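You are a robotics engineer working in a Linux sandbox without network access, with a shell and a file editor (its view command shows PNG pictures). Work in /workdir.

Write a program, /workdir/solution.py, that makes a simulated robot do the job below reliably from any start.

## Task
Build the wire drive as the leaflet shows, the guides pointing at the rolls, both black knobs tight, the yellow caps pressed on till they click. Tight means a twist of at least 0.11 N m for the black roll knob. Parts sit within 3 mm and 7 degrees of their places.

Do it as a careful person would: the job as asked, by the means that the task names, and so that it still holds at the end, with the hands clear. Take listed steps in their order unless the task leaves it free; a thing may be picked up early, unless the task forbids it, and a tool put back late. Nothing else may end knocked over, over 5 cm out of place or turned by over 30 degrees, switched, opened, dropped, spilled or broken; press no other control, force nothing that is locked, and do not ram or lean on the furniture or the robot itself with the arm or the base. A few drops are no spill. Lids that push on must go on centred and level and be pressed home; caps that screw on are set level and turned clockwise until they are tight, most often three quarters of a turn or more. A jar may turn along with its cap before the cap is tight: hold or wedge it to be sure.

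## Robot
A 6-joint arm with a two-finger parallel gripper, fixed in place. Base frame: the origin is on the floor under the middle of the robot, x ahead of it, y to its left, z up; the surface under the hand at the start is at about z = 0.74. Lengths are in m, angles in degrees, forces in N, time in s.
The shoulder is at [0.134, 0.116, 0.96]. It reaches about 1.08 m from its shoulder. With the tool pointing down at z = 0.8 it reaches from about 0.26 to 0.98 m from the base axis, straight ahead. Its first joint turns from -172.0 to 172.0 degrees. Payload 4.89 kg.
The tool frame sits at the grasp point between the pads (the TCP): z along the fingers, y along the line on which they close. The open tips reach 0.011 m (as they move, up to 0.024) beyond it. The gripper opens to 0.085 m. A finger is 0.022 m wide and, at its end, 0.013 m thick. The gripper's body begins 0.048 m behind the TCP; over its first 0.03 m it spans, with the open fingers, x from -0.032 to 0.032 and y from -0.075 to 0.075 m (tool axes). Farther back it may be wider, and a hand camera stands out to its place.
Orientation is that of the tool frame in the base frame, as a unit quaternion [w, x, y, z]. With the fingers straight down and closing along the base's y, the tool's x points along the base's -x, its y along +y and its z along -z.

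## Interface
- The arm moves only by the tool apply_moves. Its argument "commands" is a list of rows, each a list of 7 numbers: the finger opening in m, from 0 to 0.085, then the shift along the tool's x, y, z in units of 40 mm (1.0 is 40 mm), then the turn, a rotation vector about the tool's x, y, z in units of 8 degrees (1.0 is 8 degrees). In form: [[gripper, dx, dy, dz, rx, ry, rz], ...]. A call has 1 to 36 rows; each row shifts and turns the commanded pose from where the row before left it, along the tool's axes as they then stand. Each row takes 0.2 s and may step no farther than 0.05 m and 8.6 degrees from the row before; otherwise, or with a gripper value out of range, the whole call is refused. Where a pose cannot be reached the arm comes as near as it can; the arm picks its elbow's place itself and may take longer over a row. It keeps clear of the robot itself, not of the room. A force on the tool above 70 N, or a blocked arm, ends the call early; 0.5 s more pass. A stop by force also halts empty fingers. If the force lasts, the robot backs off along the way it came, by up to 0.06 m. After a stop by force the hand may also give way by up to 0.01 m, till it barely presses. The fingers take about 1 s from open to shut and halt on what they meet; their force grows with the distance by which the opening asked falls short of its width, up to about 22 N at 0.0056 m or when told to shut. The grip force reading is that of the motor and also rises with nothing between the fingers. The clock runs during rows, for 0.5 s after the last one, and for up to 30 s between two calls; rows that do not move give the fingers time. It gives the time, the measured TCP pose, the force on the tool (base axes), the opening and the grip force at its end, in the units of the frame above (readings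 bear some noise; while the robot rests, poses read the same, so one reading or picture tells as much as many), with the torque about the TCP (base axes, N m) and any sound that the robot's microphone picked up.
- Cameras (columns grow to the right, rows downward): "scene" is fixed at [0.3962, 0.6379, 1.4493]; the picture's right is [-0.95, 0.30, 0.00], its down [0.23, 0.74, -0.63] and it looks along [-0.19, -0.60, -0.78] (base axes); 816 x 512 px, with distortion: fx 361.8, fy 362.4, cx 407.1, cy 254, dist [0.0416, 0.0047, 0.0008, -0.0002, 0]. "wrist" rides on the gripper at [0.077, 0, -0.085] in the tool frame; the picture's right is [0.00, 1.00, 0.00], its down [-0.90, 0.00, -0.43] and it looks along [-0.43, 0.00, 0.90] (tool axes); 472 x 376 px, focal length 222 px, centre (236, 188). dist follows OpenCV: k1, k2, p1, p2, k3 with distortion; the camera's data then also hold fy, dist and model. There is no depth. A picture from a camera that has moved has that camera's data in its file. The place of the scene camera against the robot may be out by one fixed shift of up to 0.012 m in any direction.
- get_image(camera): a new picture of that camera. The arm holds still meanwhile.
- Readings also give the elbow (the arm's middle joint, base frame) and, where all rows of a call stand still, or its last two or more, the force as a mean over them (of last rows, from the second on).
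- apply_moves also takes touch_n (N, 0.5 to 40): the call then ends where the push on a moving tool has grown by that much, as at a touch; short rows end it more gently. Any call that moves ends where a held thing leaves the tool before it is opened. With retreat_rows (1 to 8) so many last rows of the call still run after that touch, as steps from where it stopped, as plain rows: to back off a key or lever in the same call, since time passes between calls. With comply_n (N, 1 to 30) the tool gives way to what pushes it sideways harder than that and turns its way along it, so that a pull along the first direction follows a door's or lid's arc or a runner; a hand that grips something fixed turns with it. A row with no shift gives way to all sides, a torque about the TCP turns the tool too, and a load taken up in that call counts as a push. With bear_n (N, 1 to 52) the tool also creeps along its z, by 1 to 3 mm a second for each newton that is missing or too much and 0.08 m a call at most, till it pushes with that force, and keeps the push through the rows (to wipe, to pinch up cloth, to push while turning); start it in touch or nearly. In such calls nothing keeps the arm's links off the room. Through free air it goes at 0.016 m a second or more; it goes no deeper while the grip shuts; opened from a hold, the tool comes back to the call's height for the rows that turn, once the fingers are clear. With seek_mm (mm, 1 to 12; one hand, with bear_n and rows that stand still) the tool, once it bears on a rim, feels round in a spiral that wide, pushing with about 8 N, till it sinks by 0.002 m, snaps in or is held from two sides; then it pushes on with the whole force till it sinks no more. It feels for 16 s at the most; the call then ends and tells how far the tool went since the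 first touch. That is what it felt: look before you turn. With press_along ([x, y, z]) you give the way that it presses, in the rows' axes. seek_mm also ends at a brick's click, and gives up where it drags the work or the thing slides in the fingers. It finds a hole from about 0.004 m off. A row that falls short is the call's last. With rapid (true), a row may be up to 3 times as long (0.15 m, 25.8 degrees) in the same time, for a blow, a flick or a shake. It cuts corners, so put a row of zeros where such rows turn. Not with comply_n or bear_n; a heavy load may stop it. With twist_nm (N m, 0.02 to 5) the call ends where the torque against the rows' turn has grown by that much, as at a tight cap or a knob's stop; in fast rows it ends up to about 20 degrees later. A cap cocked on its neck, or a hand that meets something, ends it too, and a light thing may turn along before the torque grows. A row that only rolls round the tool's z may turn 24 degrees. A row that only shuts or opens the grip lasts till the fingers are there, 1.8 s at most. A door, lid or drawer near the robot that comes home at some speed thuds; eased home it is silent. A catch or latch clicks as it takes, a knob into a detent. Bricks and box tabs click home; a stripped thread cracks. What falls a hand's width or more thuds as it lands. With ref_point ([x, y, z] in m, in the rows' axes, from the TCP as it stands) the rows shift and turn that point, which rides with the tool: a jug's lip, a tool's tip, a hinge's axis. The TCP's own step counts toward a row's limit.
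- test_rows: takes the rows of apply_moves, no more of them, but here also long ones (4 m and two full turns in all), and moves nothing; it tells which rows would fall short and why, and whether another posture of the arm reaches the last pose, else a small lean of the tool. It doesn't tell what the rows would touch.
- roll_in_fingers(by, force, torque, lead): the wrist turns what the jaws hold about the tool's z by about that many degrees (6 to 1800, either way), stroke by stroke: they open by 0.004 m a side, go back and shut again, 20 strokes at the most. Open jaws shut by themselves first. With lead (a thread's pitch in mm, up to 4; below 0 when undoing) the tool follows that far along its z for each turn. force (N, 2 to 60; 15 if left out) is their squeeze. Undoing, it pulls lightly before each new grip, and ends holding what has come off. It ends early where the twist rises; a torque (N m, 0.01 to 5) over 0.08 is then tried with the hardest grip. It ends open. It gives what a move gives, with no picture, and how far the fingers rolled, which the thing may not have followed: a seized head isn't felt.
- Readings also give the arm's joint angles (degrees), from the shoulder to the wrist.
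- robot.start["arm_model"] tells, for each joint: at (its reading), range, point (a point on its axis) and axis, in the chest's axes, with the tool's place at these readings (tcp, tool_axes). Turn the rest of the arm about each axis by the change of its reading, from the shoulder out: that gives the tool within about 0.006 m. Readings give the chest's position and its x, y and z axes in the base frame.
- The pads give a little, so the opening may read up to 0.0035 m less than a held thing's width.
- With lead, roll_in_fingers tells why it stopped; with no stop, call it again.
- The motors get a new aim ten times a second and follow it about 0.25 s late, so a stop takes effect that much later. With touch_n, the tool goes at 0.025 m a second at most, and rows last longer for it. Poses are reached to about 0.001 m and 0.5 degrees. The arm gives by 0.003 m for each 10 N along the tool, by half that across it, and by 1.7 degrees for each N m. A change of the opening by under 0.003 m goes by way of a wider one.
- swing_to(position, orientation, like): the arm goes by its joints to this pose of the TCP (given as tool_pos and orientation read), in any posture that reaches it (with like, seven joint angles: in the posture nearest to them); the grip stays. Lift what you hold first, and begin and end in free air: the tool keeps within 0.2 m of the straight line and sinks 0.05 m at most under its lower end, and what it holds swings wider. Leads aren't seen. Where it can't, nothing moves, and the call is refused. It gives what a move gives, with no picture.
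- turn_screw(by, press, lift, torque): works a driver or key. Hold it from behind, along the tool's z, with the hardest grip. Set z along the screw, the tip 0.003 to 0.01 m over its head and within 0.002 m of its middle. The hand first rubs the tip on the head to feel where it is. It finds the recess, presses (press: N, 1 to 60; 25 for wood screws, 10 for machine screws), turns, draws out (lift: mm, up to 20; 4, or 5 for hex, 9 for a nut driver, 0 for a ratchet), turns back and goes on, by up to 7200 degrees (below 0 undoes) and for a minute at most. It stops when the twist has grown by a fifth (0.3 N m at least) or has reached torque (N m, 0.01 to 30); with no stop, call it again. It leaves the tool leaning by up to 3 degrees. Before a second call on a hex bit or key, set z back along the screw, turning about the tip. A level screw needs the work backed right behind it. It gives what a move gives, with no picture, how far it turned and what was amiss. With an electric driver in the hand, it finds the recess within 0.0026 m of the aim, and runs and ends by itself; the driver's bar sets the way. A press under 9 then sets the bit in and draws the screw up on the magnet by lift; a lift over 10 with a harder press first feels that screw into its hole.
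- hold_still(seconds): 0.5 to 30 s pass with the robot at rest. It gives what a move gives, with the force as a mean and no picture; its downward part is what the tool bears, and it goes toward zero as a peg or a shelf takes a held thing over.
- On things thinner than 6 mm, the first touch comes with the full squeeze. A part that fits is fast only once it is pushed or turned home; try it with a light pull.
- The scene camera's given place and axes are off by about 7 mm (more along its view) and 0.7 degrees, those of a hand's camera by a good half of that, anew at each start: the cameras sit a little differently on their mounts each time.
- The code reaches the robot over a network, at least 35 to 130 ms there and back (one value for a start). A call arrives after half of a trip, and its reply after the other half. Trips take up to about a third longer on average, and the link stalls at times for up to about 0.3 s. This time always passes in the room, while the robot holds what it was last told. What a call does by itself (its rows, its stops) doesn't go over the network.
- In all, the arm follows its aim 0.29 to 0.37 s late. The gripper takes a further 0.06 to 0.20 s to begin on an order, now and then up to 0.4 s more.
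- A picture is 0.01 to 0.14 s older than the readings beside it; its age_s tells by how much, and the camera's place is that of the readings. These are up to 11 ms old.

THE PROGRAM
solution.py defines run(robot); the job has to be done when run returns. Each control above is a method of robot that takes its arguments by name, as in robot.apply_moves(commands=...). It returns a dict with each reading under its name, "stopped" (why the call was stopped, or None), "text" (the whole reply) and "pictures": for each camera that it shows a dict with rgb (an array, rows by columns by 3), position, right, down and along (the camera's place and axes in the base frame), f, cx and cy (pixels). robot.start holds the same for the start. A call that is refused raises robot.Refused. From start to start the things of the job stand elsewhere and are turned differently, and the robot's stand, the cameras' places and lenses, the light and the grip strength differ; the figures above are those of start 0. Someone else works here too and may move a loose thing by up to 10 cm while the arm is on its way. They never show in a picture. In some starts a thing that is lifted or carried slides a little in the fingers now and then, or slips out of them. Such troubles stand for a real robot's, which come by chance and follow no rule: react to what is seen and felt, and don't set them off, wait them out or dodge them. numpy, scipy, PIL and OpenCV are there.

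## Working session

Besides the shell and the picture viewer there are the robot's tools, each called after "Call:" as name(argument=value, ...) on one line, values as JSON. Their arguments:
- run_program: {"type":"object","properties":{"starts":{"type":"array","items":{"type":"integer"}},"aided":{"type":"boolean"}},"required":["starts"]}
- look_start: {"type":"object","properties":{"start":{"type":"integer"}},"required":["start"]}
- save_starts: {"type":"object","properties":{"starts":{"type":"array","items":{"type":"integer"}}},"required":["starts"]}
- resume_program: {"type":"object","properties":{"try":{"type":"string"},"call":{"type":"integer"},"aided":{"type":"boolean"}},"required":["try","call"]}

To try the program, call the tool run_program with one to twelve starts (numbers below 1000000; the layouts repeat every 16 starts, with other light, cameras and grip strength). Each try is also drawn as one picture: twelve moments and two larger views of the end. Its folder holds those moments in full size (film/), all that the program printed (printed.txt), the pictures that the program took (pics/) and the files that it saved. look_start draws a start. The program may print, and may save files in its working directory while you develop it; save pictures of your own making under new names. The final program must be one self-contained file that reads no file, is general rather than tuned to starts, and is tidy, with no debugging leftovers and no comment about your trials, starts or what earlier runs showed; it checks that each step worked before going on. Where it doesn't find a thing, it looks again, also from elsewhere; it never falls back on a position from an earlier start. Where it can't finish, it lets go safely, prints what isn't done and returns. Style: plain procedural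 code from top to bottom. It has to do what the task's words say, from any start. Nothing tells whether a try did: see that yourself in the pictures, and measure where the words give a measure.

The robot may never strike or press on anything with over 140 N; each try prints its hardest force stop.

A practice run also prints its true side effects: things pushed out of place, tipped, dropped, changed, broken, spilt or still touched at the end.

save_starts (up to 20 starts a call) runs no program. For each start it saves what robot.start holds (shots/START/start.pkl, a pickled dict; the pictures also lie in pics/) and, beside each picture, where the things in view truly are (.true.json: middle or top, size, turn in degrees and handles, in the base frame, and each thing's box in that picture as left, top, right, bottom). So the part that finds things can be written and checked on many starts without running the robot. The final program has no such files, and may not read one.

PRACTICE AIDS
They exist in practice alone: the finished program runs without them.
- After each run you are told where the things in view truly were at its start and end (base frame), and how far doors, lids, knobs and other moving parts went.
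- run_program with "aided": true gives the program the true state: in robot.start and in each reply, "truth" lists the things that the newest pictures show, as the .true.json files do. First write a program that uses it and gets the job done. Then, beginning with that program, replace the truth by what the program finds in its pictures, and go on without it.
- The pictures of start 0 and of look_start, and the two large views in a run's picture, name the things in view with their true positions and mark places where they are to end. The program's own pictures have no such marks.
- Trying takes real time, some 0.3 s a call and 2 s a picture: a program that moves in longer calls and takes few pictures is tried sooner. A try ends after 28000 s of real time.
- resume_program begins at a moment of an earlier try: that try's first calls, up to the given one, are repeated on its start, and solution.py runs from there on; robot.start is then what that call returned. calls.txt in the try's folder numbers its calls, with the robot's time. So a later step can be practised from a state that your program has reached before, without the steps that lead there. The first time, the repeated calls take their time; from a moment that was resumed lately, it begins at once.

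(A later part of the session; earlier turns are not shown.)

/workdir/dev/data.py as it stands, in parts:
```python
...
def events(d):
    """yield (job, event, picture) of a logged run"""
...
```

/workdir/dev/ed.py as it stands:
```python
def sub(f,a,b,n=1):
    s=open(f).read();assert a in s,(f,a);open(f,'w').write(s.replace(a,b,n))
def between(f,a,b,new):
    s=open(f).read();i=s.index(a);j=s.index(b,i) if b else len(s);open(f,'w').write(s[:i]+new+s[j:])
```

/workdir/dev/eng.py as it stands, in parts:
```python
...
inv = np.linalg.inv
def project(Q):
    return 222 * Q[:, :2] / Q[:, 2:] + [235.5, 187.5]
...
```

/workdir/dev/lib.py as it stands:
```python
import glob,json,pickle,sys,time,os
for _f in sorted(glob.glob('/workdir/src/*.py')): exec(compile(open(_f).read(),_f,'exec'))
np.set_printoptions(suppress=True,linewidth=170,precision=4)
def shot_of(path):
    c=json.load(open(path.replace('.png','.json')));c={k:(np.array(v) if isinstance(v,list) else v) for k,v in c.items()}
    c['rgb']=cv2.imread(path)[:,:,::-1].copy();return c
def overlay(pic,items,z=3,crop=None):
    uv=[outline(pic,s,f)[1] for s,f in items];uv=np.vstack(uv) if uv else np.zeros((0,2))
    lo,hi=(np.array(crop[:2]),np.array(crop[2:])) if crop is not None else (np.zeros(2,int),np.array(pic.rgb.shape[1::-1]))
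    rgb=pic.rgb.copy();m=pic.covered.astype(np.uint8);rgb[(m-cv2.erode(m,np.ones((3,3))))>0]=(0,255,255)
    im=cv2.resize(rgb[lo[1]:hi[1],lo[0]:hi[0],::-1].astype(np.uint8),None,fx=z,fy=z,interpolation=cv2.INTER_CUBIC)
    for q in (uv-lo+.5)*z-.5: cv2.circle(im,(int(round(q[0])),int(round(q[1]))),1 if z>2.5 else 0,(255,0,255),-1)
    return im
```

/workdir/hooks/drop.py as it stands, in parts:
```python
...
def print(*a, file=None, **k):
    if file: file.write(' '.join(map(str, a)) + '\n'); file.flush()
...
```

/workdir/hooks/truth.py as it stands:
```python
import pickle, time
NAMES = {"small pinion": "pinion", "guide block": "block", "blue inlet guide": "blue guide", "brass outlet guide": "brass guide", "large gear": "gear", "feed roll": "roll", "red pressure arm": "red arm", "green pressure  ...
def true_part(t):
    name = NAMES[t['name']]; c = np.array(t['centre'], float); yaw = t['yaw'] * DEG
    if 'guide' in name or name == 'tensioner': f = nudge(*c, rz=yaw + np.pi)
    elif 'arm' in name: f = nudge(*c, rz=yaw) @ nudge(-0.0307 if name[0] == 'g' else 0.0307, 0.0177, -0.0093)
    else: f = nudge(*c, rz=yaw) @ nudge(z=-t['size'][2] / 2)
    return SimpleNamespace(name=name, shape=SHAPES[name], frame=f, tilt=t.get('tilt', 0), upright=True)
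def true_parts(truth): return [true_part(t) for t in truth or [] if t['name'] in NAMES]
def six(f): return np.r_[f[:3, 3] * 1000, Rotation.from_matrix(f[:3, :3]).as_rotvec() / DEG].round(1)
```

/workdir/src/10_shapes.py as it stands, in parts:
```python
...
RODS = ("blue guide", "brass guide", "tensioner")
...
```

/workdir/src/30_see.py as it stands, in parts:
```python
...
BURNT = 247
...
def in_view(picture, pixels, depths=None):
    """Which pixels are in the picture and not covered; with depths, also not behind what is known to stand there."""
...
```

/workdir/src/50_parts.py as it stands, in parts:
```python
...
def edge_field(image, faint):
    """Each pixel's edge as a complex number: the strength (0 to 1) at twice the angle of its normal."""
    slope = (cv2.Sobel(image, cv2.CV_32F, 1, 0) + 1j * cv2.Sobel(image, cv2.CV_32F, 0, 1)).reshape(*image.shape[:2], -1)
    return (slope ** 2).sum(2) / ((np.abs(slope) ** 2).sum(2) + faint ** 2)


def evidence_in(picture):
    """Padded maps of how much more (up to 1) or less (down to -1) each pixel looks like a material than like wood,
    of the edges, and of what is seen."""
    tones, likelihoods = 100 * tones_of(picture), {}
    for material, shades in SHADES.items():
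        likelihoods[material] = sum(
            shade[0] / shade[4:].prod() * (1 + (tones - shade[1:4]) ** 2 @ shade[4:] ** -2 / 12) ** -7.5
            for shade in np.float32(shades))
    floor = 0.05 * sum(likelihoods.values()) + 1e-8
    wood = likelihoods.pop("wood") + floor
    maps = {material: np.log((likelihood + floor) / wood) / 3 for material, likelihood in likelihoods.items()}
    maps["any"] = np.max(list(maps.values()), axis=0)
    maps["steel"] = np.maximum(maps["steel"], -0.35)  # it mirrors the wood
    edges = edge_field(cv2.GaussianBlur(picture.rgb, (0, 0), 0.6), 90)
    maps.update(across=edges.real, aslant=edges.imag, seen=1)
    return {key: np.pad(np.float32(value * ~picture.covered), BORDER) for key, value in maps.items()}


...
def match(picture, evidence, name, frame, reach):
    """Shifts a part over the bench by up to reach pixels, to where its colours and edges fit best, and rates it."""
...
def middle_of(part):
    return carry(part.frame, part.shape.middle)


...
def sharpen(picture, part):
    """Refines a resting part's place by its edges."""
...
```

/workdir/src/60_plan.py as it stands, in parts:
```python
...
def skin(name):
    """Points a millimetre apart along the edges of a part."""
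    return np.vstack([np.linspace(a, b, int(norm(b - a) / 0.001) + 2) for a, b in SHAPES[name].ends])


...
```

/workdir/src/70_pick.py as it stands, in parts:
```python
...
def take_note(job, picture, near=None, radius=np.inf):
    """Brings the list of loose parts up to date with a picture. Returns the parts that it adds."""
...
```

```bash
cd /workdir; cat dev/sheet.py dev/dbg.py dev/data.py; ls runs/030_start121/pics | head -8; ls runs/030_start121/pics | wc -l; grep -v "apply_moves" runs/030_start121/log.txt | cut -c1-200 | sed -n 1,75p
```

```text
import sys,cv2,glob,pickle,numpy as np
# sheet.py run n n n ... (call numbers of the log); n:x,y crops 156x124 at 3x
tiles=[];run=None
for a in sys.argv[1:]:
    if not a[0].isdigit():
        run=a;ns=[e['n'] for e in pickle.load(open(run+'/ev.pkl','rb'))['ev']];fs=sorted(glob.glob(run+'/pics/*wrist.png'),key=lambda f:int(f.split('/')[-1].split('_')[0]))[1:];continue
    n=int(a.split(':')[0]);i=next(i for i,m in enumerate(ns) if m>=n);im=cv2.imread(fs[i])
    if ':' in a:
        x,y=map(int,a.split(':')[1].split(','));im=cv2.resize(im[max(y-62,0):y+63,max(x-78,0):x+79],(472,376),interpolation=cv2.INTER_CUBIC)
    cv2.putText(im,f"{run.split('start')[-1]} #{ns[i]}",(4,16),0,.55,(0,0,255),2);tiles.append(im)
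n=min(4,len(tiles));tiles+=[tiles[0]*0]*(-len(tiles)%n)
cv2.imwrite('/workdir/v/a.png',np.vstack([np.hstack(tiles[i:i+n]) for i in range(0,len(tiles),n)]))
exec(open('/workdir/dev/data.py').read())
_id=identify;tiles=[]
def identify(job,picture,evidence,blob):
    r=_id(job,picture,evidence,blob);ys,xs=np.nonzero(blob)
    if r and r.fill>.1: sharpen(picture,r);print('   blob',blob.sum(),(int(xs.mean()),int(ys.mean())),r.name,r.upright,f"f{r.fill:.2f} c{r.clutter:.2f} v{r.seen:.2f} s{r.support:.2f}",(carry(inv(job.drive),middle_of(r))*1000).round())
    return r
for a in sys.argv[1:]:
    if not a[0].isdigit(): run=a;continue
    job,e=event(run,int(a.split(':')[0]));pic=e['pic']();print(e['n'],e['tags'][-3:])
    if ':' in a: job.lost={a.split(':')[1]}
    P=find_parts(job,pic)
    T=[t for t in true_parts(e['truth']) if t.frame[2,3]<.8]
    ev=evidence_in(pic)['any'][BORDER:-BORDER,BORDER:-BORDER]
    im=overlay(pic,[(p.shape,inv(pic.camera)@p.frame) for p in P],z=2)
    for t in T:
        for q in outline(pic,t.shape,inv(pic.camera)@t.frame)[1]: cv2.circle(im,(int(q[0]*2+.5),int(q[1]*2+.5)),0,(255,255,0),-1)
    tiles.append(np.hstack([im,cv2.cvtColor(cv2.resize(np.uint8(np.clip(ev,-1,1)*127+128),None,fx=2,fy=2),cv2.COLOR_GRAY2BGR)]))
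cv2.imwrite('v/a.png',np.vstack(tiles))
exec(open('/workdir/dev/lib.py').read());exec(open('/workdir/hooks/truth.py').read())
cv2.setNumThreads(1)
EXTRA={7:[("orange tensioner",[.533,.657,.747],44),("red pressure arm",[.414,.715,.749],108),("blue inlet guide",[.516,.81,.747],-85),("brass outlet guide",[.651,.527,.747],112),("yellow pivot cap",[.717,.504,.747],0)],12:[("orange tensioner",[.848,.028,.747],-95)]}
def layout_truth(k):
    th={}
    for f in glob.glob(f'/workdir/shots/{k%16}/pics/*.true.json'):
        for t in json.load(open(f))['things']: th[tuple(t['centre'])]=t
    for n,c,y in EXTRA.get(k%16,[]): th.setdefault(tuple(c),dict(name=n,centre=c,yaw=y,size=[0,0,.014]))
    return true_parts(th.values())
def run_job(d):
    k=int(d.split('start')[-1]);drive,mount=pickle.load(open(d+'/cal.pkl','rb'))
    return SimpleNamespace(k=k,drive=drive,mount=mount,views=[1],wood=np.float32([5.05,.14,-.21]),bench=drive[2,3]-.072,truth=layout_truth(k),fitted=[],loose=[],lost=set(),failed=[],misses=[],held=None)
def run_pics(d,job,opening=.085):
    for f in sorted(glob.glob(d+'/pics/*wrist.png'))[1:]:
        p=wrist_picture(job,shot_of(f),opening);p.file=f;yield p
SURVEYS=sorted(glob.glob('/workdir/runs/009_*')+glob.glob('/workdir/runs/013_*'))
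def events(d):
    """yield (job, event, picture) of a logged run"""
    D=pickle.load(open(d+'/ev.pkl','rb'));fs=sorted(glob.glob(d+'/pics/*wrist.png'),key=lambda f:int(f.split('/')[-1].split('_')[0]))[1:]
    j0=SimpleNamespace(mount=np.eye(4),views=[],wood=None);cal=[f for e,f in zip(D['ev'],fs) if 'measure_drive' in e['tags']][-7:]
    cal=[wrist_picture(j0,shot_of(f),.085) for f in cal];wood=wood_tones(D['drive'],cal[0])
    for e,f in zip(D['ev'],fs):
        job=SimpleNamespace(k=int(d.split('start')[-1]),drive=D['drive'],mount=D['mount'],views=cal[1:],wood=wood,bench=D['drive'][2,3]-.072,loose=[],lost=set(),failed=[],misses=[],held=None,at=e['at'],
            fitted=[SimpleNamespace(name=n,shape=SHAPES[n],frame=fr) for n,fr in e['fitted']])
        e['pic']=lambda job=job,f=f,e=e:wrist_picture(job,shot_of(f),e['opening']);e['file']=f
        yield job,e
def event(d,n): return next((j,e) for j,e in events(d) if e['n']>=n)
000_scene.json
000_scene.png
000_wrist.json
000_wrist.png
003_wrist.json
003_wrist.png
006_wrist.json
006_wrist.png
536
  40.8 #14 drive [ 0.5653 -0.1829  0.8112] -135.07
  49.2 #16 survey (-0.39, 0.03, 0, 0.35, 8, 0) 7 
  53.7 #18 survey (-0.15, 0.03, 0, 0.35, 8, 0) 9 
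  58.9 #20 survey (0.15, 0.03, 0, 0.35, 8, 0) 12 
  64.0 #22 survey (0.39, 0.03, 0, 0.35, 8, 0) 12 
  68.7 #24 survey (0.33, 0.22, 0, 0.33, 12, 0) 14 
  74.1 #26 survey (0, 0.22, 0, 0.33, 5, -5) 14 
  81.1 #28 survey (-0.33, 0.22, 0, 0.33, 12, 0) 14 ['block', 'blue guide', 'brass guide', 'cap', 'cap', 'gear', 'gear', 'green arm', 'knob', 'knob', 'pinion', 'red arm', 'tensioner', 'tensioner']
  87.2 #30 inspect block [-454.  -72.] f0.42 s0.40 c0.00 v1.00 q4.7 -> None 
  94.2 #32 survey (-0.11, 0.03, -80, 0.28, 35, 15) 13 
 100.2 #34 survey (0, -0.06, 0, 0.26, 30, 10) 13 
 108.3 #36 survey (0.11, 0.03, 80, 0.28, 35, 15) 13 
 112.6 #38 survey (0.1, 0.16, 70, 0.26, 10, 0) 13 
 121.5 #40 survey (-0.1, 0.16, -70, 0.26, 10, 0) 13 
 129.4 #42 survey (-0.39, 0.03, 0, 0.35, 8, 0) 13 
 133.9 #44 survey (-0.15, 0.03, 0, 0.35, 8, 0) 13 
 139.6 #46 survey (0.15, 0.03, 0, 0.35, 8, 0) 13 
 144.6 #48 survey (0.39, 0.03, 0, 0.35, 8, 0) 13 
 149.5 #50 survey (0.33, 0.22, 0, 0.33, 12, 0) 13 
 154.6 #52 survey (0, 0.22, 0, 0.33, 5, -5) 13 
 160.6 #54 survey (-0.33, 0.22, 0, 0.33, 12, 0) 13 ['blue guide', 'brass guide', 'cap', 'cap', 'gear', 'gear', 'green arm', 'knob', 'knob', 'pinion', 'red arm', 'tensioner', 'tensioner']
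 166.0 #56 survey (-0.55, -0.04, 25, 0.26, 15, 0) 14 
 171.5 #58 inspect block [-454.  -72.] f0.49 s0.53 c0.00 v0.97 q8.3 -> None 
 174.2 #60 survey (-0.35, -0.04, 25, 0.26, 15, 0) 13 
 178.7 #62 survey (-0.15, -0.04, 25, 0.26, 15, 0) 14 
 184.1 #64 inspect block [-454.  -72.] f0.64 s0.58 c0.00 v0.86 q7.1 -> block [-454.  -72.] f0.51 s0.43 c0.00 v1.00 q7.0 true-est(tool) [ 0.8 -0.5 -0.9] dyaw 3 tilt=0
 184.1 #64   grip final lean0 t0 w14 o28 m17
 187.3 #66   follow True true-est(tool) [ 0.9 -1.  -0.9] dyaw 1 tilt=0
 193.1 #70   hold slid 0.2 turned 0.5 s0.51 op13.8 true-est(tool) [ 0.5 -0.6 -2.2] dyaw 0 tilt=0
 198.7 #73   hold slid 0.2 turned 0.2 s0.43 op13.8 true-est(tool) [ 1.4 -0.1 -2. ] dyaw -0 tilt=0
 209.4 #79   lowered [ 1.2 -0.5 -0.4 -0.2 -0.7 -0.3]
 212.7 #82   SEAT block True s0.50 mm0.9 [ 0.5 -0.6  0.1 -0.3] true-est(tool) [ 0.3 -1.2 -0.9] dyaw 0 tilt=0
 212.7 #82 DONE block cpu 81
 216.5 #84 inspect pinion [-122.  -50.] f0.63 s0.36 c0.00 v1.00 q6.0 -> pinion [-123.  -48.] f0.57 s0.28 c0.05 v1.00 q5.1 true-est(tool) [ 0.3 -1.1 -0.6] dyaw 0 tilt=0
 216.5 #84   grip FETCH lean0 t30 w28 o42 m8
 249.1 #86   follow True true-est(tool) [-0.6 -1.3 -0.3] dyaw 0 tilt=0
 254.9 #90   hold slid 0.3 turned 0.2 s0.34 op27.0 true-est(tool) [-1.5 -0.8 -1.1] dyaw 0 tilt=0
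 265.4 #95   put down [-200.    0.  -63.]
 271.1 #97 inspect pinion [-200.    0.] f0.57 s0.34 c0.05 v1.00 q6.1 -> pinion [-199.    0.] f0.55 s0.30 c0.00 v1.00 q5.2 true-est(tool) [-0.4  0.4 -0.6] dyaw 0 tilt=0
 271.1 #97   grip final lean0 t0 w16 o30 m16
 275.2 #99   follow True true-est(tool) [ 0.2  0.2 -0.6] dyaw 0 tilt=0
 281.0 #103   hold slid 0.2 turned 0.1 s0.11 op0.5 true-est(tool) [41.9 73.9 -0.6] dyaw 0 tilt=0
 284.7 #105 !! grasp the fingers did not shut on the pinion 0.0005
 287.8 #107 inspect pinion [-200.    1.] f0.55 s0.11 c0.00 v1.00 q0.6 -> None 
 291.0 #109 inspect pinion [-192.  -85.] f0.47 s0.35 c0.01 v1.00 q5.7 -> None 
 297.8 #111 survey (-0.11, 0.03, -110, 0.28, 35, 15) 13 
 307.3 #113 inspect pinion [-192.  -85.] f0.77 s0.40 c0.00 v1.00 q7.3 -> None 
 313.6 #115 survey (0, -0.06, -30, 0.26, 30, 10) 13 
 319.2 #117 inspect pinion [-192.  -85.] f0.61 s0.35 c0.01 v1.00 q7.2 -> pinion [-191.  -84.] f0.43 s0.30 c0.00 v1.00 q4.1 true-est(tool) [-0.2  0.7 -0.6] dyaw 0 tilt=0
 319.2 #117   grip final lean0 t0 w16 o30 m17
 322.0 #119   follow True true-est(tool) [-0.8  0.2 -0.6] dyaw 0 tilt=0
 327.9 #123   hold slid 0.4 turned 0.1 s0.26 op15.8 true-est(tool) [-0.7 -0.4 -1.5] dyaw 0 tilt=0
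 332.4 #126   hold slid 1.5 turned 0.3 s0.23 op15.8 true-est(tool) [ 0.7 -1.  -1.2] dyaw 0 tilt=0
 355.5 #130   lowered [-0.  -0.2 -0.8  0.7  0.5 -1.4]
 359.2 #133   SEAT pinion True s0.29 mm1.0 [ 0.4  0.8  0.1 -0. ] true-est(tool) [-1.2 -0.5 -0.6] dyaw 0 tilt=0
 359.2 #133 DONE pinion cpu 121
 362.3 #135 inspect gear [223. -17.] f0.56 s0.44 c0.00 v1.00 q8.4 -> gear [223. -18.] f0.69 s0.50 c0.00 v1.00 q9.6 true-est(tool) [-1.5  0.2 -1.3] dyaw 0 tilt=0
 362.3 #135   grip final lean0 t0 w18 o32 m17
 365.5 #137   follow True true-est(tool) [-1.8  0.1 -1.3] dyaw 0 tilt=0
 374.2 #143   hold slid 0.9 turned 0.0 s0.41 op17.6 true-est(tool) [-0.6 -0.6 -1. ] dyaw 0 tilt=0
 380.5 #146   hold slid 0.4 turned 0.1 s0.39 op17.6 true-est(tool) [ 0.3 -0.9  0.1] dyaw 0 tilt=1
 387.2 #150   lowered [ 0.2  0.1  1.1  0.1 -0.  -0.1]
 390.8 #153   SEAT gear True s0.35 mm1.4 [-0.1  0.7  0.3 -0.2] true-est(tool) [ 0.4 -0.6 -1.3] dyaw 0 tilt=0
 390.8 #153 DONE gear cpu 123
 394.8 #155 inspect gear [-110.  230.] f0.65 s0.41 c0.00 v1.00 q7.7 -> gear [-110.  231.] f0.68 s0.44 c0.00 v1.00 q8.4 true-est(tool) [-0.7 -0.9 -1.3] dyaw 0 tilt=0
 394.8 #155   grip final lean0 t0 w18 o32 m16
 399.4 #157   follow True true-est(tool) [-1.1 -0.8 -1.3] dyaw 0 tilt=0
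 406.7 #162   hold slid 1.2 turned 0.4 s0.42 op18.0 true-est(tool) [ 0.1 -0.9 -1.1] dyaw 0 tilt=0
 413.5 #165   hold slid 0.4 turned 1.0 s0.39 op18.0 true-est(tool) [ 0.8 -1.2 -0.8] dyaw 0 tilt=0
 418.8 #168   lowered [ 0.1 -0.3  0.  -0.6 -1.4  0.1]
 422.2 #171   SEAT gear True s0.36 mm1.7 [-0.  -0.4  0.5  0.1] true-est(tool) [ 0.8 -1.3 -1.3] dyaw 0 tilt=0
 422.2 #171 DONE gear cpu 127
 429.3 #173 survey (-0.11, 0.03, -80, 0.28, 35, 15) 10 
 434.6 #175 survey (0, -0.06, 0, 0.26, 30, 10) 10 
 442.2 #177 survey (0.11, 0.03, 80, 0.28, 35, 15) 10 
```

```bash
cd /workdir; OMP_NUM_THREADS=1 python dev/sheet.py runs/030_start121 16 18 20 22 30 58 173 175 177 179 183 185
```

```text
(no output)
```

View /workdir/v/a.png

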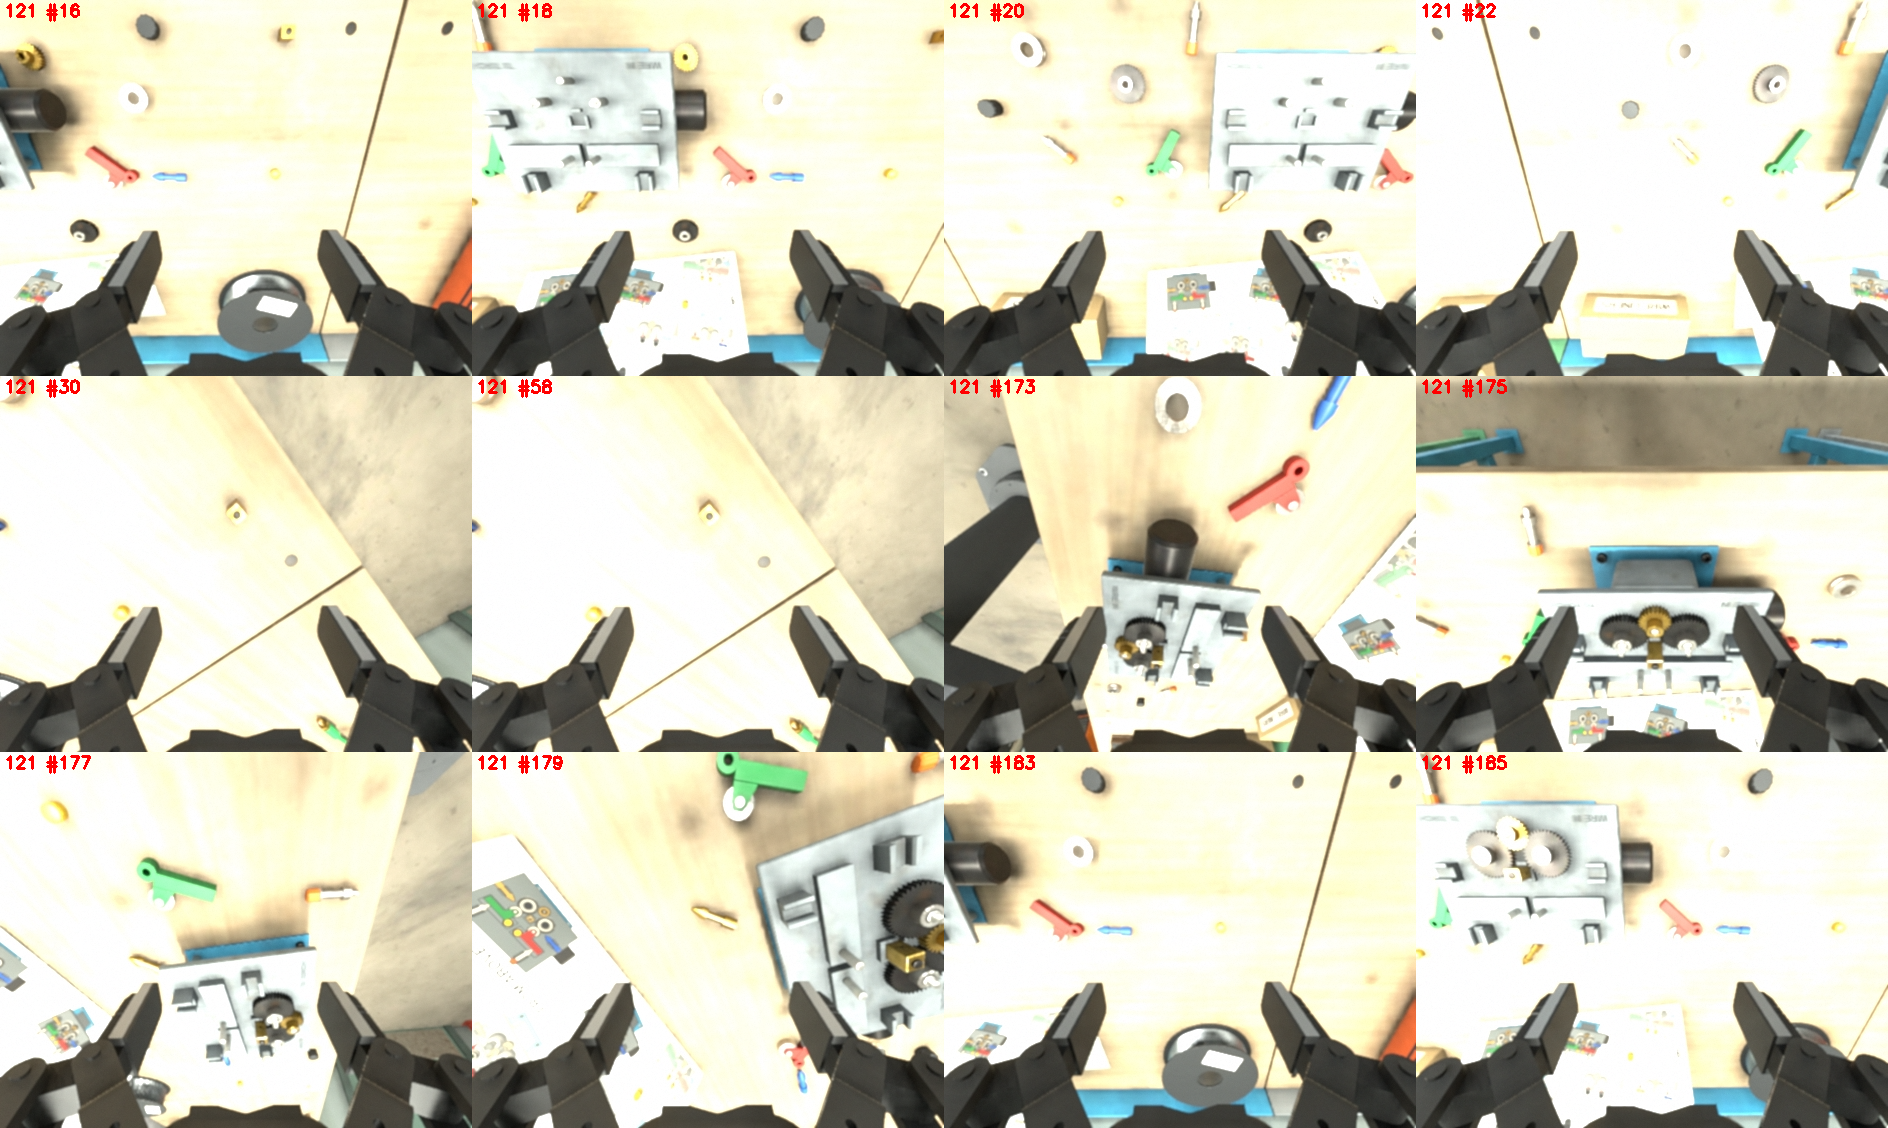

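```bash
cd /workdir; cat dev/lib.py; OMP_NUM_THREADS=1 python dev/dbg.py runs/030_start121 16 20 173 2>&1 | cut -c1-150
```

```text
import glob,json,pickle,sys,time,os
for _f in sorted(glob.glob('/workdir/src/*.py')): exec(compile(open(_f).read(),_f,'exec'))
np.set_printoptions(suppress=True,linewidth=170,precision=4)
def shot_of(path):
    c=json.load(open(path.replace('.png','.json')));c={k:(np.array(v) if isinstance(v,list) else v) for k,v in c.items()}
    c['rgb']=cv2.imread(path)[:,:,::-1].copy();return c
def overlay(pic,items,z=3,crop=None):
    uv=[outline(pic,s,f)[1] for s,f in items];uv=np.vstack(uv) if uv else np.zeros((0,2))
    lo,hi=(np.array(crop[:2]),np.array(crop[2:])) if crop is not None else (np.zeros(2,int),np.array(pic.rgb.shape[1::-1]))
    rgb=pic.rgb.copy();m=pic.covered.astype(np.uint8);rgb[(m-cv2.erode(m,np.ones((3,3))))>0]=(0,255,255)
    im=cv2.resize(rgb[lo[1]:hi[1],lo[0]:hi[0],::-1].astype(np.uint8),None,fx=z,fy=z,interpolation=cv2.INTER_CUBIC)
    for q in (uv-lo+.5)*z-.5: cv2.circle(im,(int(round(q[0])),int(round(q[1]))),1 if z>2.5 else 0,(255,0,255),-1)
    return im
16 ['run', 'survey', 'look_at']
   blob 1691 (278, 285) gear True f0.65 c0.78 v1.00 s0.21 [-460.  383.  -61.]
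   blob 1628 (268, 282) gear True f0.64 c0.73 v1.00 s0.22 [-475.  370.  -61.]
   blob 707 (84, 230) gear True f0.70 c0.00 v1.00 s0.39 [-109.  230.  -61.]
   blob 1324 (112, 166) red arm True f0.60 c0.00 v1.00 s0.34 [-185.  112.  -63.]
   blob 1084 (32, 55) pinion True f0.64 c0.00 v1.00 s0.35 [-122.  -48.  -62.]
   blob 1208 (287, 288) gear True f0.64 c0.73 v1.00 s0.22 [-476.  370.  -61.]
   blob 892 (150, 28) knob True f0.80 c0.00 v1.00 s0.57 [-282.  -80.  -63.]
   blob 572 (238, 283) gear True f0.61 c0.77 v1.00 s0.06 [-412.  440.  -61.]
   blob 1480 (270, 281) gear True f0.64 c0.73 v1.00 s0.23 [-475.  370.  -61.]
   blob 491 (284, 34) block True f0.42 c0.00 v1.00 s0.40 [-454.  -72.  -56.]
   blob 424 (37, 277) gear True f0.61 c0.48 v0.58 s0.31 [ 24. 368. -61.]
   blob 175 (274, 173) cap True f0.29 c0.00 v1.00 s0.43 [-455.  118.  -66.]
   blob 382 (170, 176) blue guide True f0.73 c0.00 v1.00 s0.50 [-281.  122.  -65.]
   blob 1160 (257, 279) gear True f0.65 c0.77 v1.00 s0.21 [-460.  384.  -61.]
   blob 435 (141, 96) dog hole True f0.19 c0.00 v1.00 s0.21 [-245.    1.  -72.]
   blob 207 (350, 27) dog hole True f0.24 c0.00 v1.00 s0.28 [-542.  -82.  -72.]
   blob 211 (446, 27) dog hole True f0.15 c0.00 v1.00 s0.13 [-662.  -78.  -72.]
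   blob 605 (69, 101) roll True f0.31 c0.00 v0.21 s0.28 [-140.   22.  -66.]
   blob 309 (62, 88) roll True f0.23 c0.02 v0.20 s0.15 [-134.    6.  -66.]
   blob 1005 (390, 56) dog hole True f0.23 c0.00 v1.00 s0.15 [-538.  -78.  -72.]
20 ['run', 'survey', 'look_at']
   blob 1346 (185, 83) gear True f0.33 c0.00 v1.00 s0.36 [222. -17. -61.]
   blob 631 (373, 229) gear True f0.61 c0.00 v0.98 s0.42 [-108.  230.  -61.]
   blob 1383 (222, 153) green arm True f0.58 c0.00 v1.00 s0.36 [166.  88. -63.]
   blob 821 (449, 173) red arm True f0.59 c0.00 v0.72 s0.40 [-184.  111.  -63.]
   blob 635 (48, 107) knob True f0.76 c0.00 v1.00 s0.51 [422.  14. -63.]
   blob 87 (467, 289) knob True f0.76 c0.00 v0.32 s0.00 [-369.  401.  -63.]
   blob 511 (118, 149) tensioner True f0.18 c0.00 v1.00 s0.27 [336.  73. -65.]
   blob 287 (283, 203) brass guide True f0.17 c0.00 v0.65 s0.53 [ 62. 166. -65.]
   blob 745 (92, 49) dog hole True f0.34 c0.00 v1.00 s0.43 [356. -58. -72.]
   blob 879 (248, 30) tensioner True f0.26 c0.00 v1.00 s0.36 [134. -80. -65.]
   blob 167 (173, 201) cap True f0.11 c0.00 v1.00 s0.45 [258. 168. -66.]
   blob 466 (97, 49) dog hole True f0.34 c0.00 v1.00 s0.43 [356. -58. -72.]
   blob 91 (401, 253) roll True f0.18 c0.06 v0.08 s0.33 [-169.  311.  -66.]
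   blob 425 (313, 286) gear True f0.43 c0.28 v0.86 s0.25 [-29. 386. -61.]
   blob 511 (118, 149) tensioner True f0.18 c0.00 v1.00 s0.27 [336.  73. -65.]
173 ['locate', 'survey', 'look_at']
   blob 3079 (64, 105) gear True f0.63 c0.67 v1.00 s0.06 [-104. -165.  -61.]
   blob 3125 (329, 113) red arm True f0.64 c0.00 v1.00 s0.38 [-186.  112.  -63.]
   blob 2064 (448, 182) roll True f0.21 c0.10 v1.00 s0.21 [-115.  315.  -66.]
   blob 1020 (457, 168) roll True f0.11 c0.26 v0.85 s0.25 [-149.  309.  -66.]
   blob 3133 (62, 98) gear True f0.41 c0.43 v1.00 s0.11 [-150. -161.  -61.]
   blob 1370 (383, 25) blue guide True f0.66 c0.04 v0.58 s0.28 [-278.  122.  -65.]
   blob 2307 (65, 115) gear True f0.63 c0.69 v1.00 s0.07 [-104. -165.  -61.]
   blob 893 (418, 250) gear True f0.39 c0.20 v0.98 s0.22 [ 11. 362. -61.]
   blob 911 (225, 36) roll True f0.13 c0.00 v1.00 s0.36 [-249.    2.  -66.]
```

View /workdir/v/a.png

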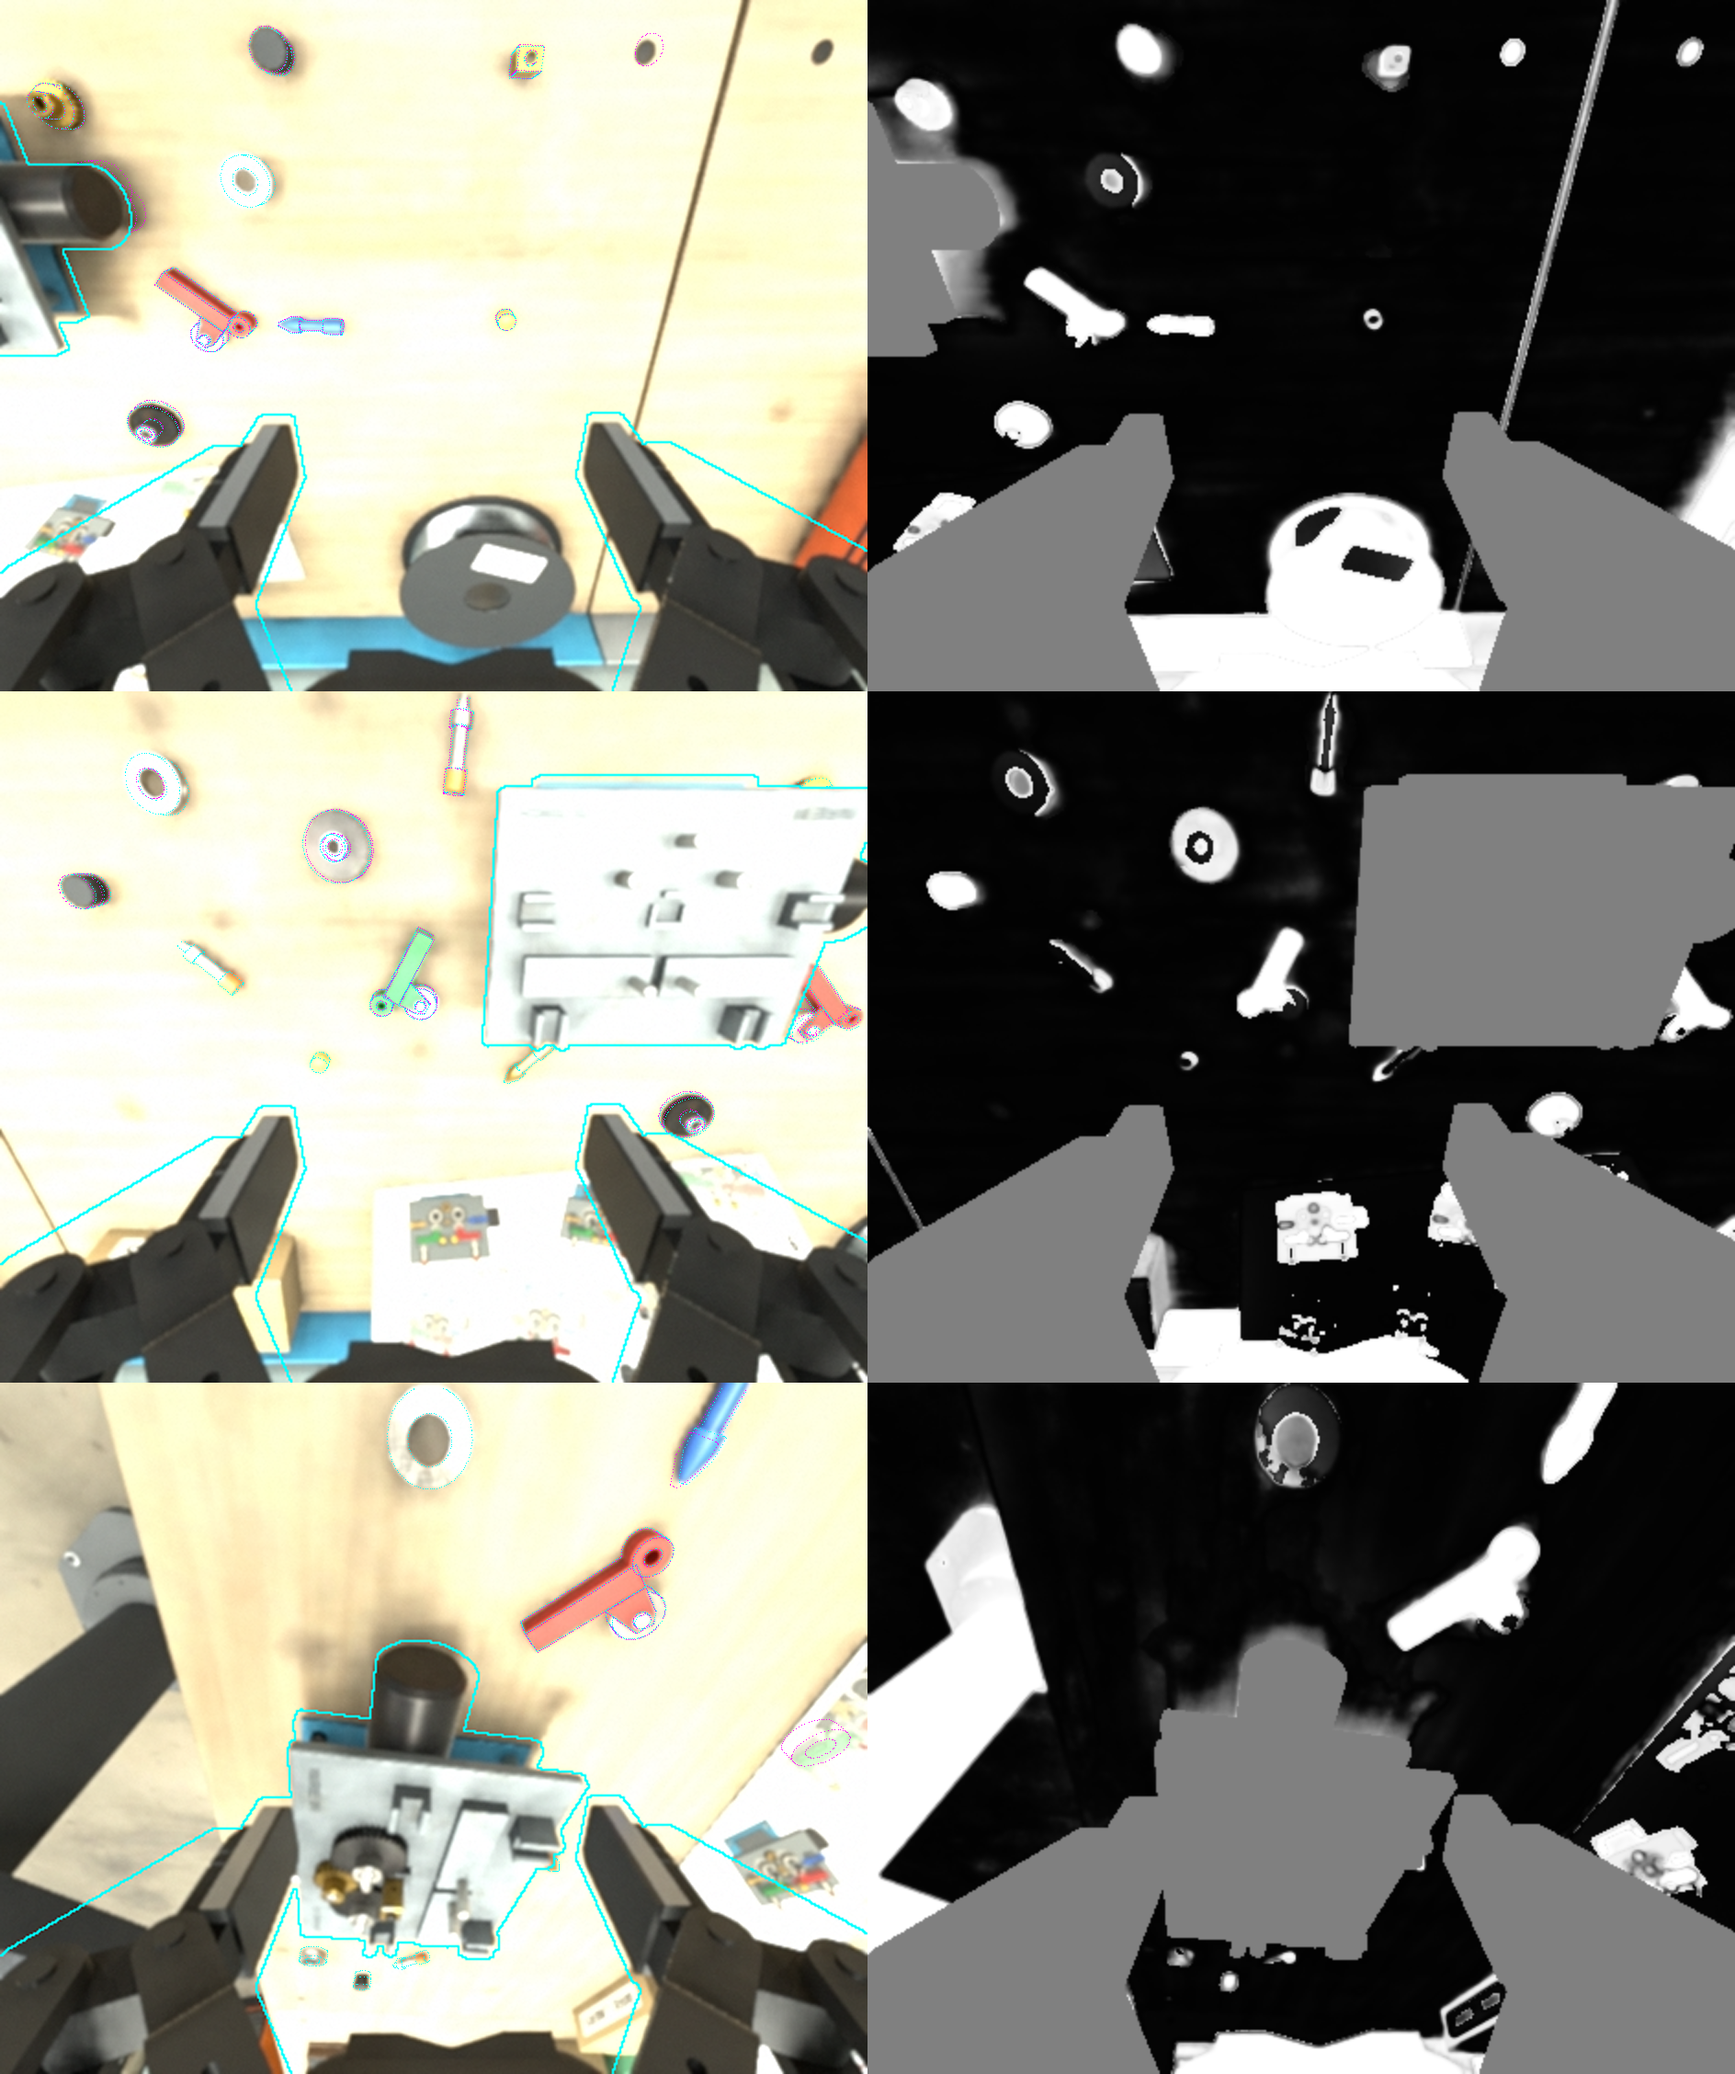

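```bash
cd /workdir; cat dev/ed.py; cat > dev/t32.py <<'E'
# t32.py gain kinds runs.. : detection on recorded survey / close pictures
exec(open('/workdir/dev/data.py').read())
from collections import Counter
gain=float(sys.argv[1]);kinds=sys.argv[2].split(',');limit=int(sys.argv[3])
_shot=shot_of
def shot_of(p):
    c=_shot(p);c['rgb']=np.clip(c['rgb']*gain,0,255).round();return c
hit,miss,false=Counter(),Counter(),Counter()
for d in sys.argv[4:]:
    n=0
    for job,e in events(d):
        if not any(k in e['tags'] for k in kinds) or 'look_at' not in e['tags']: continue
        n+=1
        if n>limit: break
        pic=e['pic']();close='inspect' in e['tags']
        found=take_note(job,pic)
        T=[t for t in true_parts(e['truth']) if t.frame[2,3]<.8]
        for t in T:
            px=project(pic,inv(pic.camera)@t.frame,skin(t.name)[::20]);m=middle_of(t)
            if t.tilt>10 and t.name not in RODS or in_view(pic,px).mean()<.95 or norm(m-pic.camera[:3,3])>(.25 if close else .45): continue
            ok=any(p.name==t.name and norm(middle_of(p)-m)<.008 for p in found)
            (hit if ok else miss)[t.name]+=1
        for p in found:
            if not any(norm(middle_of(p)-middle_of(t))<.02 and p.name==t.name for t in T): false[p.name]+=1
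print('hit',sum(hit.values()),'miss',sum(miss.values()),dict(miss),'false',sum(false.values()),dict(false))
E
export OMP_NUM_THREADS=1
(time python dev/t32.py 1 survey,inspect 70 runs/030_start121) 2>&1 | grep -v "^$\|user\|sys" &
(time python dev/t32.py 1 survey,inspect 10 runs/030_start21[2-9] runs/030_start22?) 2>&1 | grep -v "^$\|user\|sys"; wait
```

```text
def sub(f,a,b,n=1):
    s=open(f).read();assert a in s,(f,a);open(f,'w').write(s.replace(a,b,n))
def between(f,a,b,new):
    s=open(f).read();i=s.index(a);j=s.index(b,i) if b else len(s);open(f,'w').write(s[:i]+new+s[j:])
hit 130 miss 71 {'roll': 27, 'tensioner': 20, 'cap': 11, 'brass guide': 6, 'block': 4, 'pinion': 3} false 6 {'cap': 4, 'knob': 1, 'block': 1}
real	2m18.344s
hit 431 miss 0 {} false 8 {'knob': 3, 'red arm': 1, 'roll': 3, 'tensioner': 1}
real	3m34.214s
```

```bash
cd /workdir; cp -r src keep/src030; python - <<'E'
exec(open('dev/ed.py').read())
sub('src/50_parts.py','''    maps["any"] = np.max(list(maps.values()), axis=0)
    maps["steel"] = np.maximum(maps["steel"], -0.35)  # it mirrors the wood
''','''    white, foreign = (picture.rgb > BURNT).all(2), np.max(list(maps.values()), axis=0)
    maps = {material: np.where(white, 0, value) for material, value in maps.items()}
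    # Steel mirrors the wood, and it burns out to white before the wood does.
    maps.update(any=foreign, steel=np.where(white, np.clip(tones[..., 0] / 12, 0, 1), np.maximum(maps["steel"], -0.35)))
''')
E
export OMP_NUM_THREADS=1
(time python dev/t32.py 1 survey,inspect 70 runs/030_start121) 2>&1 | grep -v "^$\|user\|sys" &
(time python dev/t32.py 1 survey,inspect 10 runs/030_start21[2-9] runs/030_start22?) 2>&1 | grep -v "^$\|user\|sys"; wait
```

```text
hit 144 miss 57 {'roll': 18, 'tensioner': 18, 'cap': 11, 'brass guide': 5, 'block': 3, 'pinion': 2} false 6 {'cap': 2, 'knob': 2, 'block': 1, 'roll': 1}
real	2m5.151s
hit 431 miss 0 {} false 8 {'knob': 3, 'red arm': 1, 'roll': 3, 'tensioner': 1}
real	3m45.075s
```

```bash
cd /workdir; cat > dev/t33.py <<'E'
# t33.py run limit : crops of missed parts with the rating at the true pose
exec(open('/workdir/dev/data.py').read())
tiles=[];n=0
for job,e in events(sys.argv[1]):
    if not any(k in e['tags'] for k in ('survey','inspect')) or 'look_at' not in e['tags']: continue
    n+=1
    if n>int(sys.argv[2]): break
    pic=e['pic']();close='inspect' in e['tags'];found=take_note(job,pic);ev=None
    for t in [t for t in true_parts(e['truth']) if t.frame[2,3]<.8]:
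        px=project(pic,inv(pic.camera)@t.frame,skin(t.name)[::20]);m=middle_of(t)
        if in_view(pic,px).mean()<.95 or norm(m-pic.camera[:3,3])>(.25 if close else .45): continue
        if any(p.name==t.name and norm(middle_of(p)-m)<.008 for p in found): continue
        ev=ev or evidence_in(pic);r=match(pic,ev,t.name,t.frame,3);sharpen(pic,r)
        x,y=px.mean(0).round().astype(int);im=np.pad(pic.rgb[...,::-1].astype(np.uint8),((35,35),(35,35),(0,0)))[y:y+70,x:x+70]
        im=cv2.resize(im,(168,168),interpolation=cv2.INTER_CUBIC)
        cv2.putText(im,f"{e['n']} {t.name[:5]}",(2,12),0,.45,(0,0,255),1);cv2.putText(im,f"f{r.fill:.2f} s{r.support:.2f} c{r.clutter:.2f}",(2,162),0,.45,(255,0,0),1);tiles.append(im)
tiles+=[tiles[0]*0]*(-len(tiles)%10)
cv2.imwrite('v/a.png',np.vstack([np.hstack(tiles[i:i+10]) for i in range(0,len(tiles),10)]))
E
OMP_NUM_THREADS=1 python dev/t33.py runs/030_start121 70
```

```text
(no output)
```

View /workdir/v/a.png

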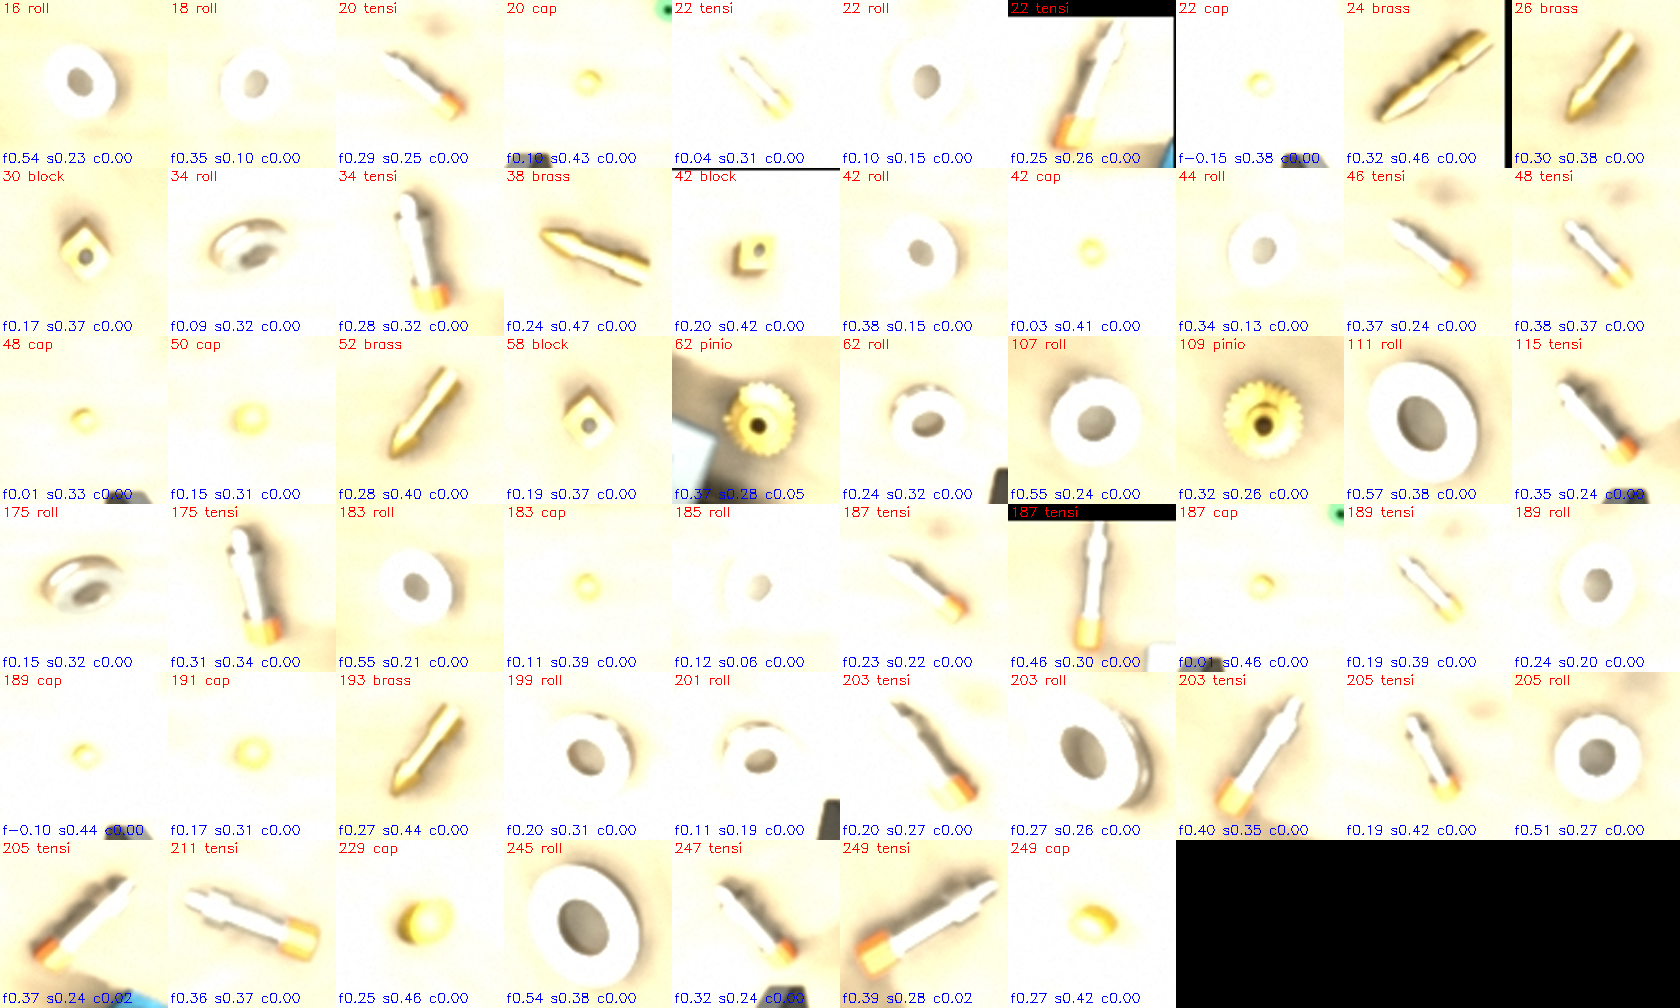

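```bash
cd /workdir; python - <<'E'
exec(open('dev/ed.py').read())
between('src/50_parts.py','    white, foreign = (picture.rgb','    edges = edge_field(cv2.GaussianBlur(picture.rgb, (0, 0), 0.6), 90)','''    white = (picture.rgb > BURNT).all(2)
    maps = {material: np.where(white, 0, value) for material, value in maps.items()}
    maps["steel"][white] = np.clip(tones[white, 0] / 12, 0, 1)  # it burns out to white before the wood does
    maps["any"] = np.max(list(maps.values()), axis=0)
    maps["steel"] = np.maximum(maps["steel"], -0.35)  # it mirrors the wood
''')
E
export OMP_NUM_THREADS=1
(time python dev/t32.py 1 survey,inspect 70 runs/030_start121) 2>&1 | grep -v "^$\|user\|sys" &
python dev/t33.py runs/030_start121 70; wait
```

```text
hit 147 miss 54 {'roll': 14, 'cap': 12, 'tensioner': 17, 'brass guide': 5, 'block': 3, 'pinion': 2, 'red arm': 1} false 8 {'cap': 2, 'knob': 2, 'roll': 3, 'block': 1}
real	2m43.496s
```

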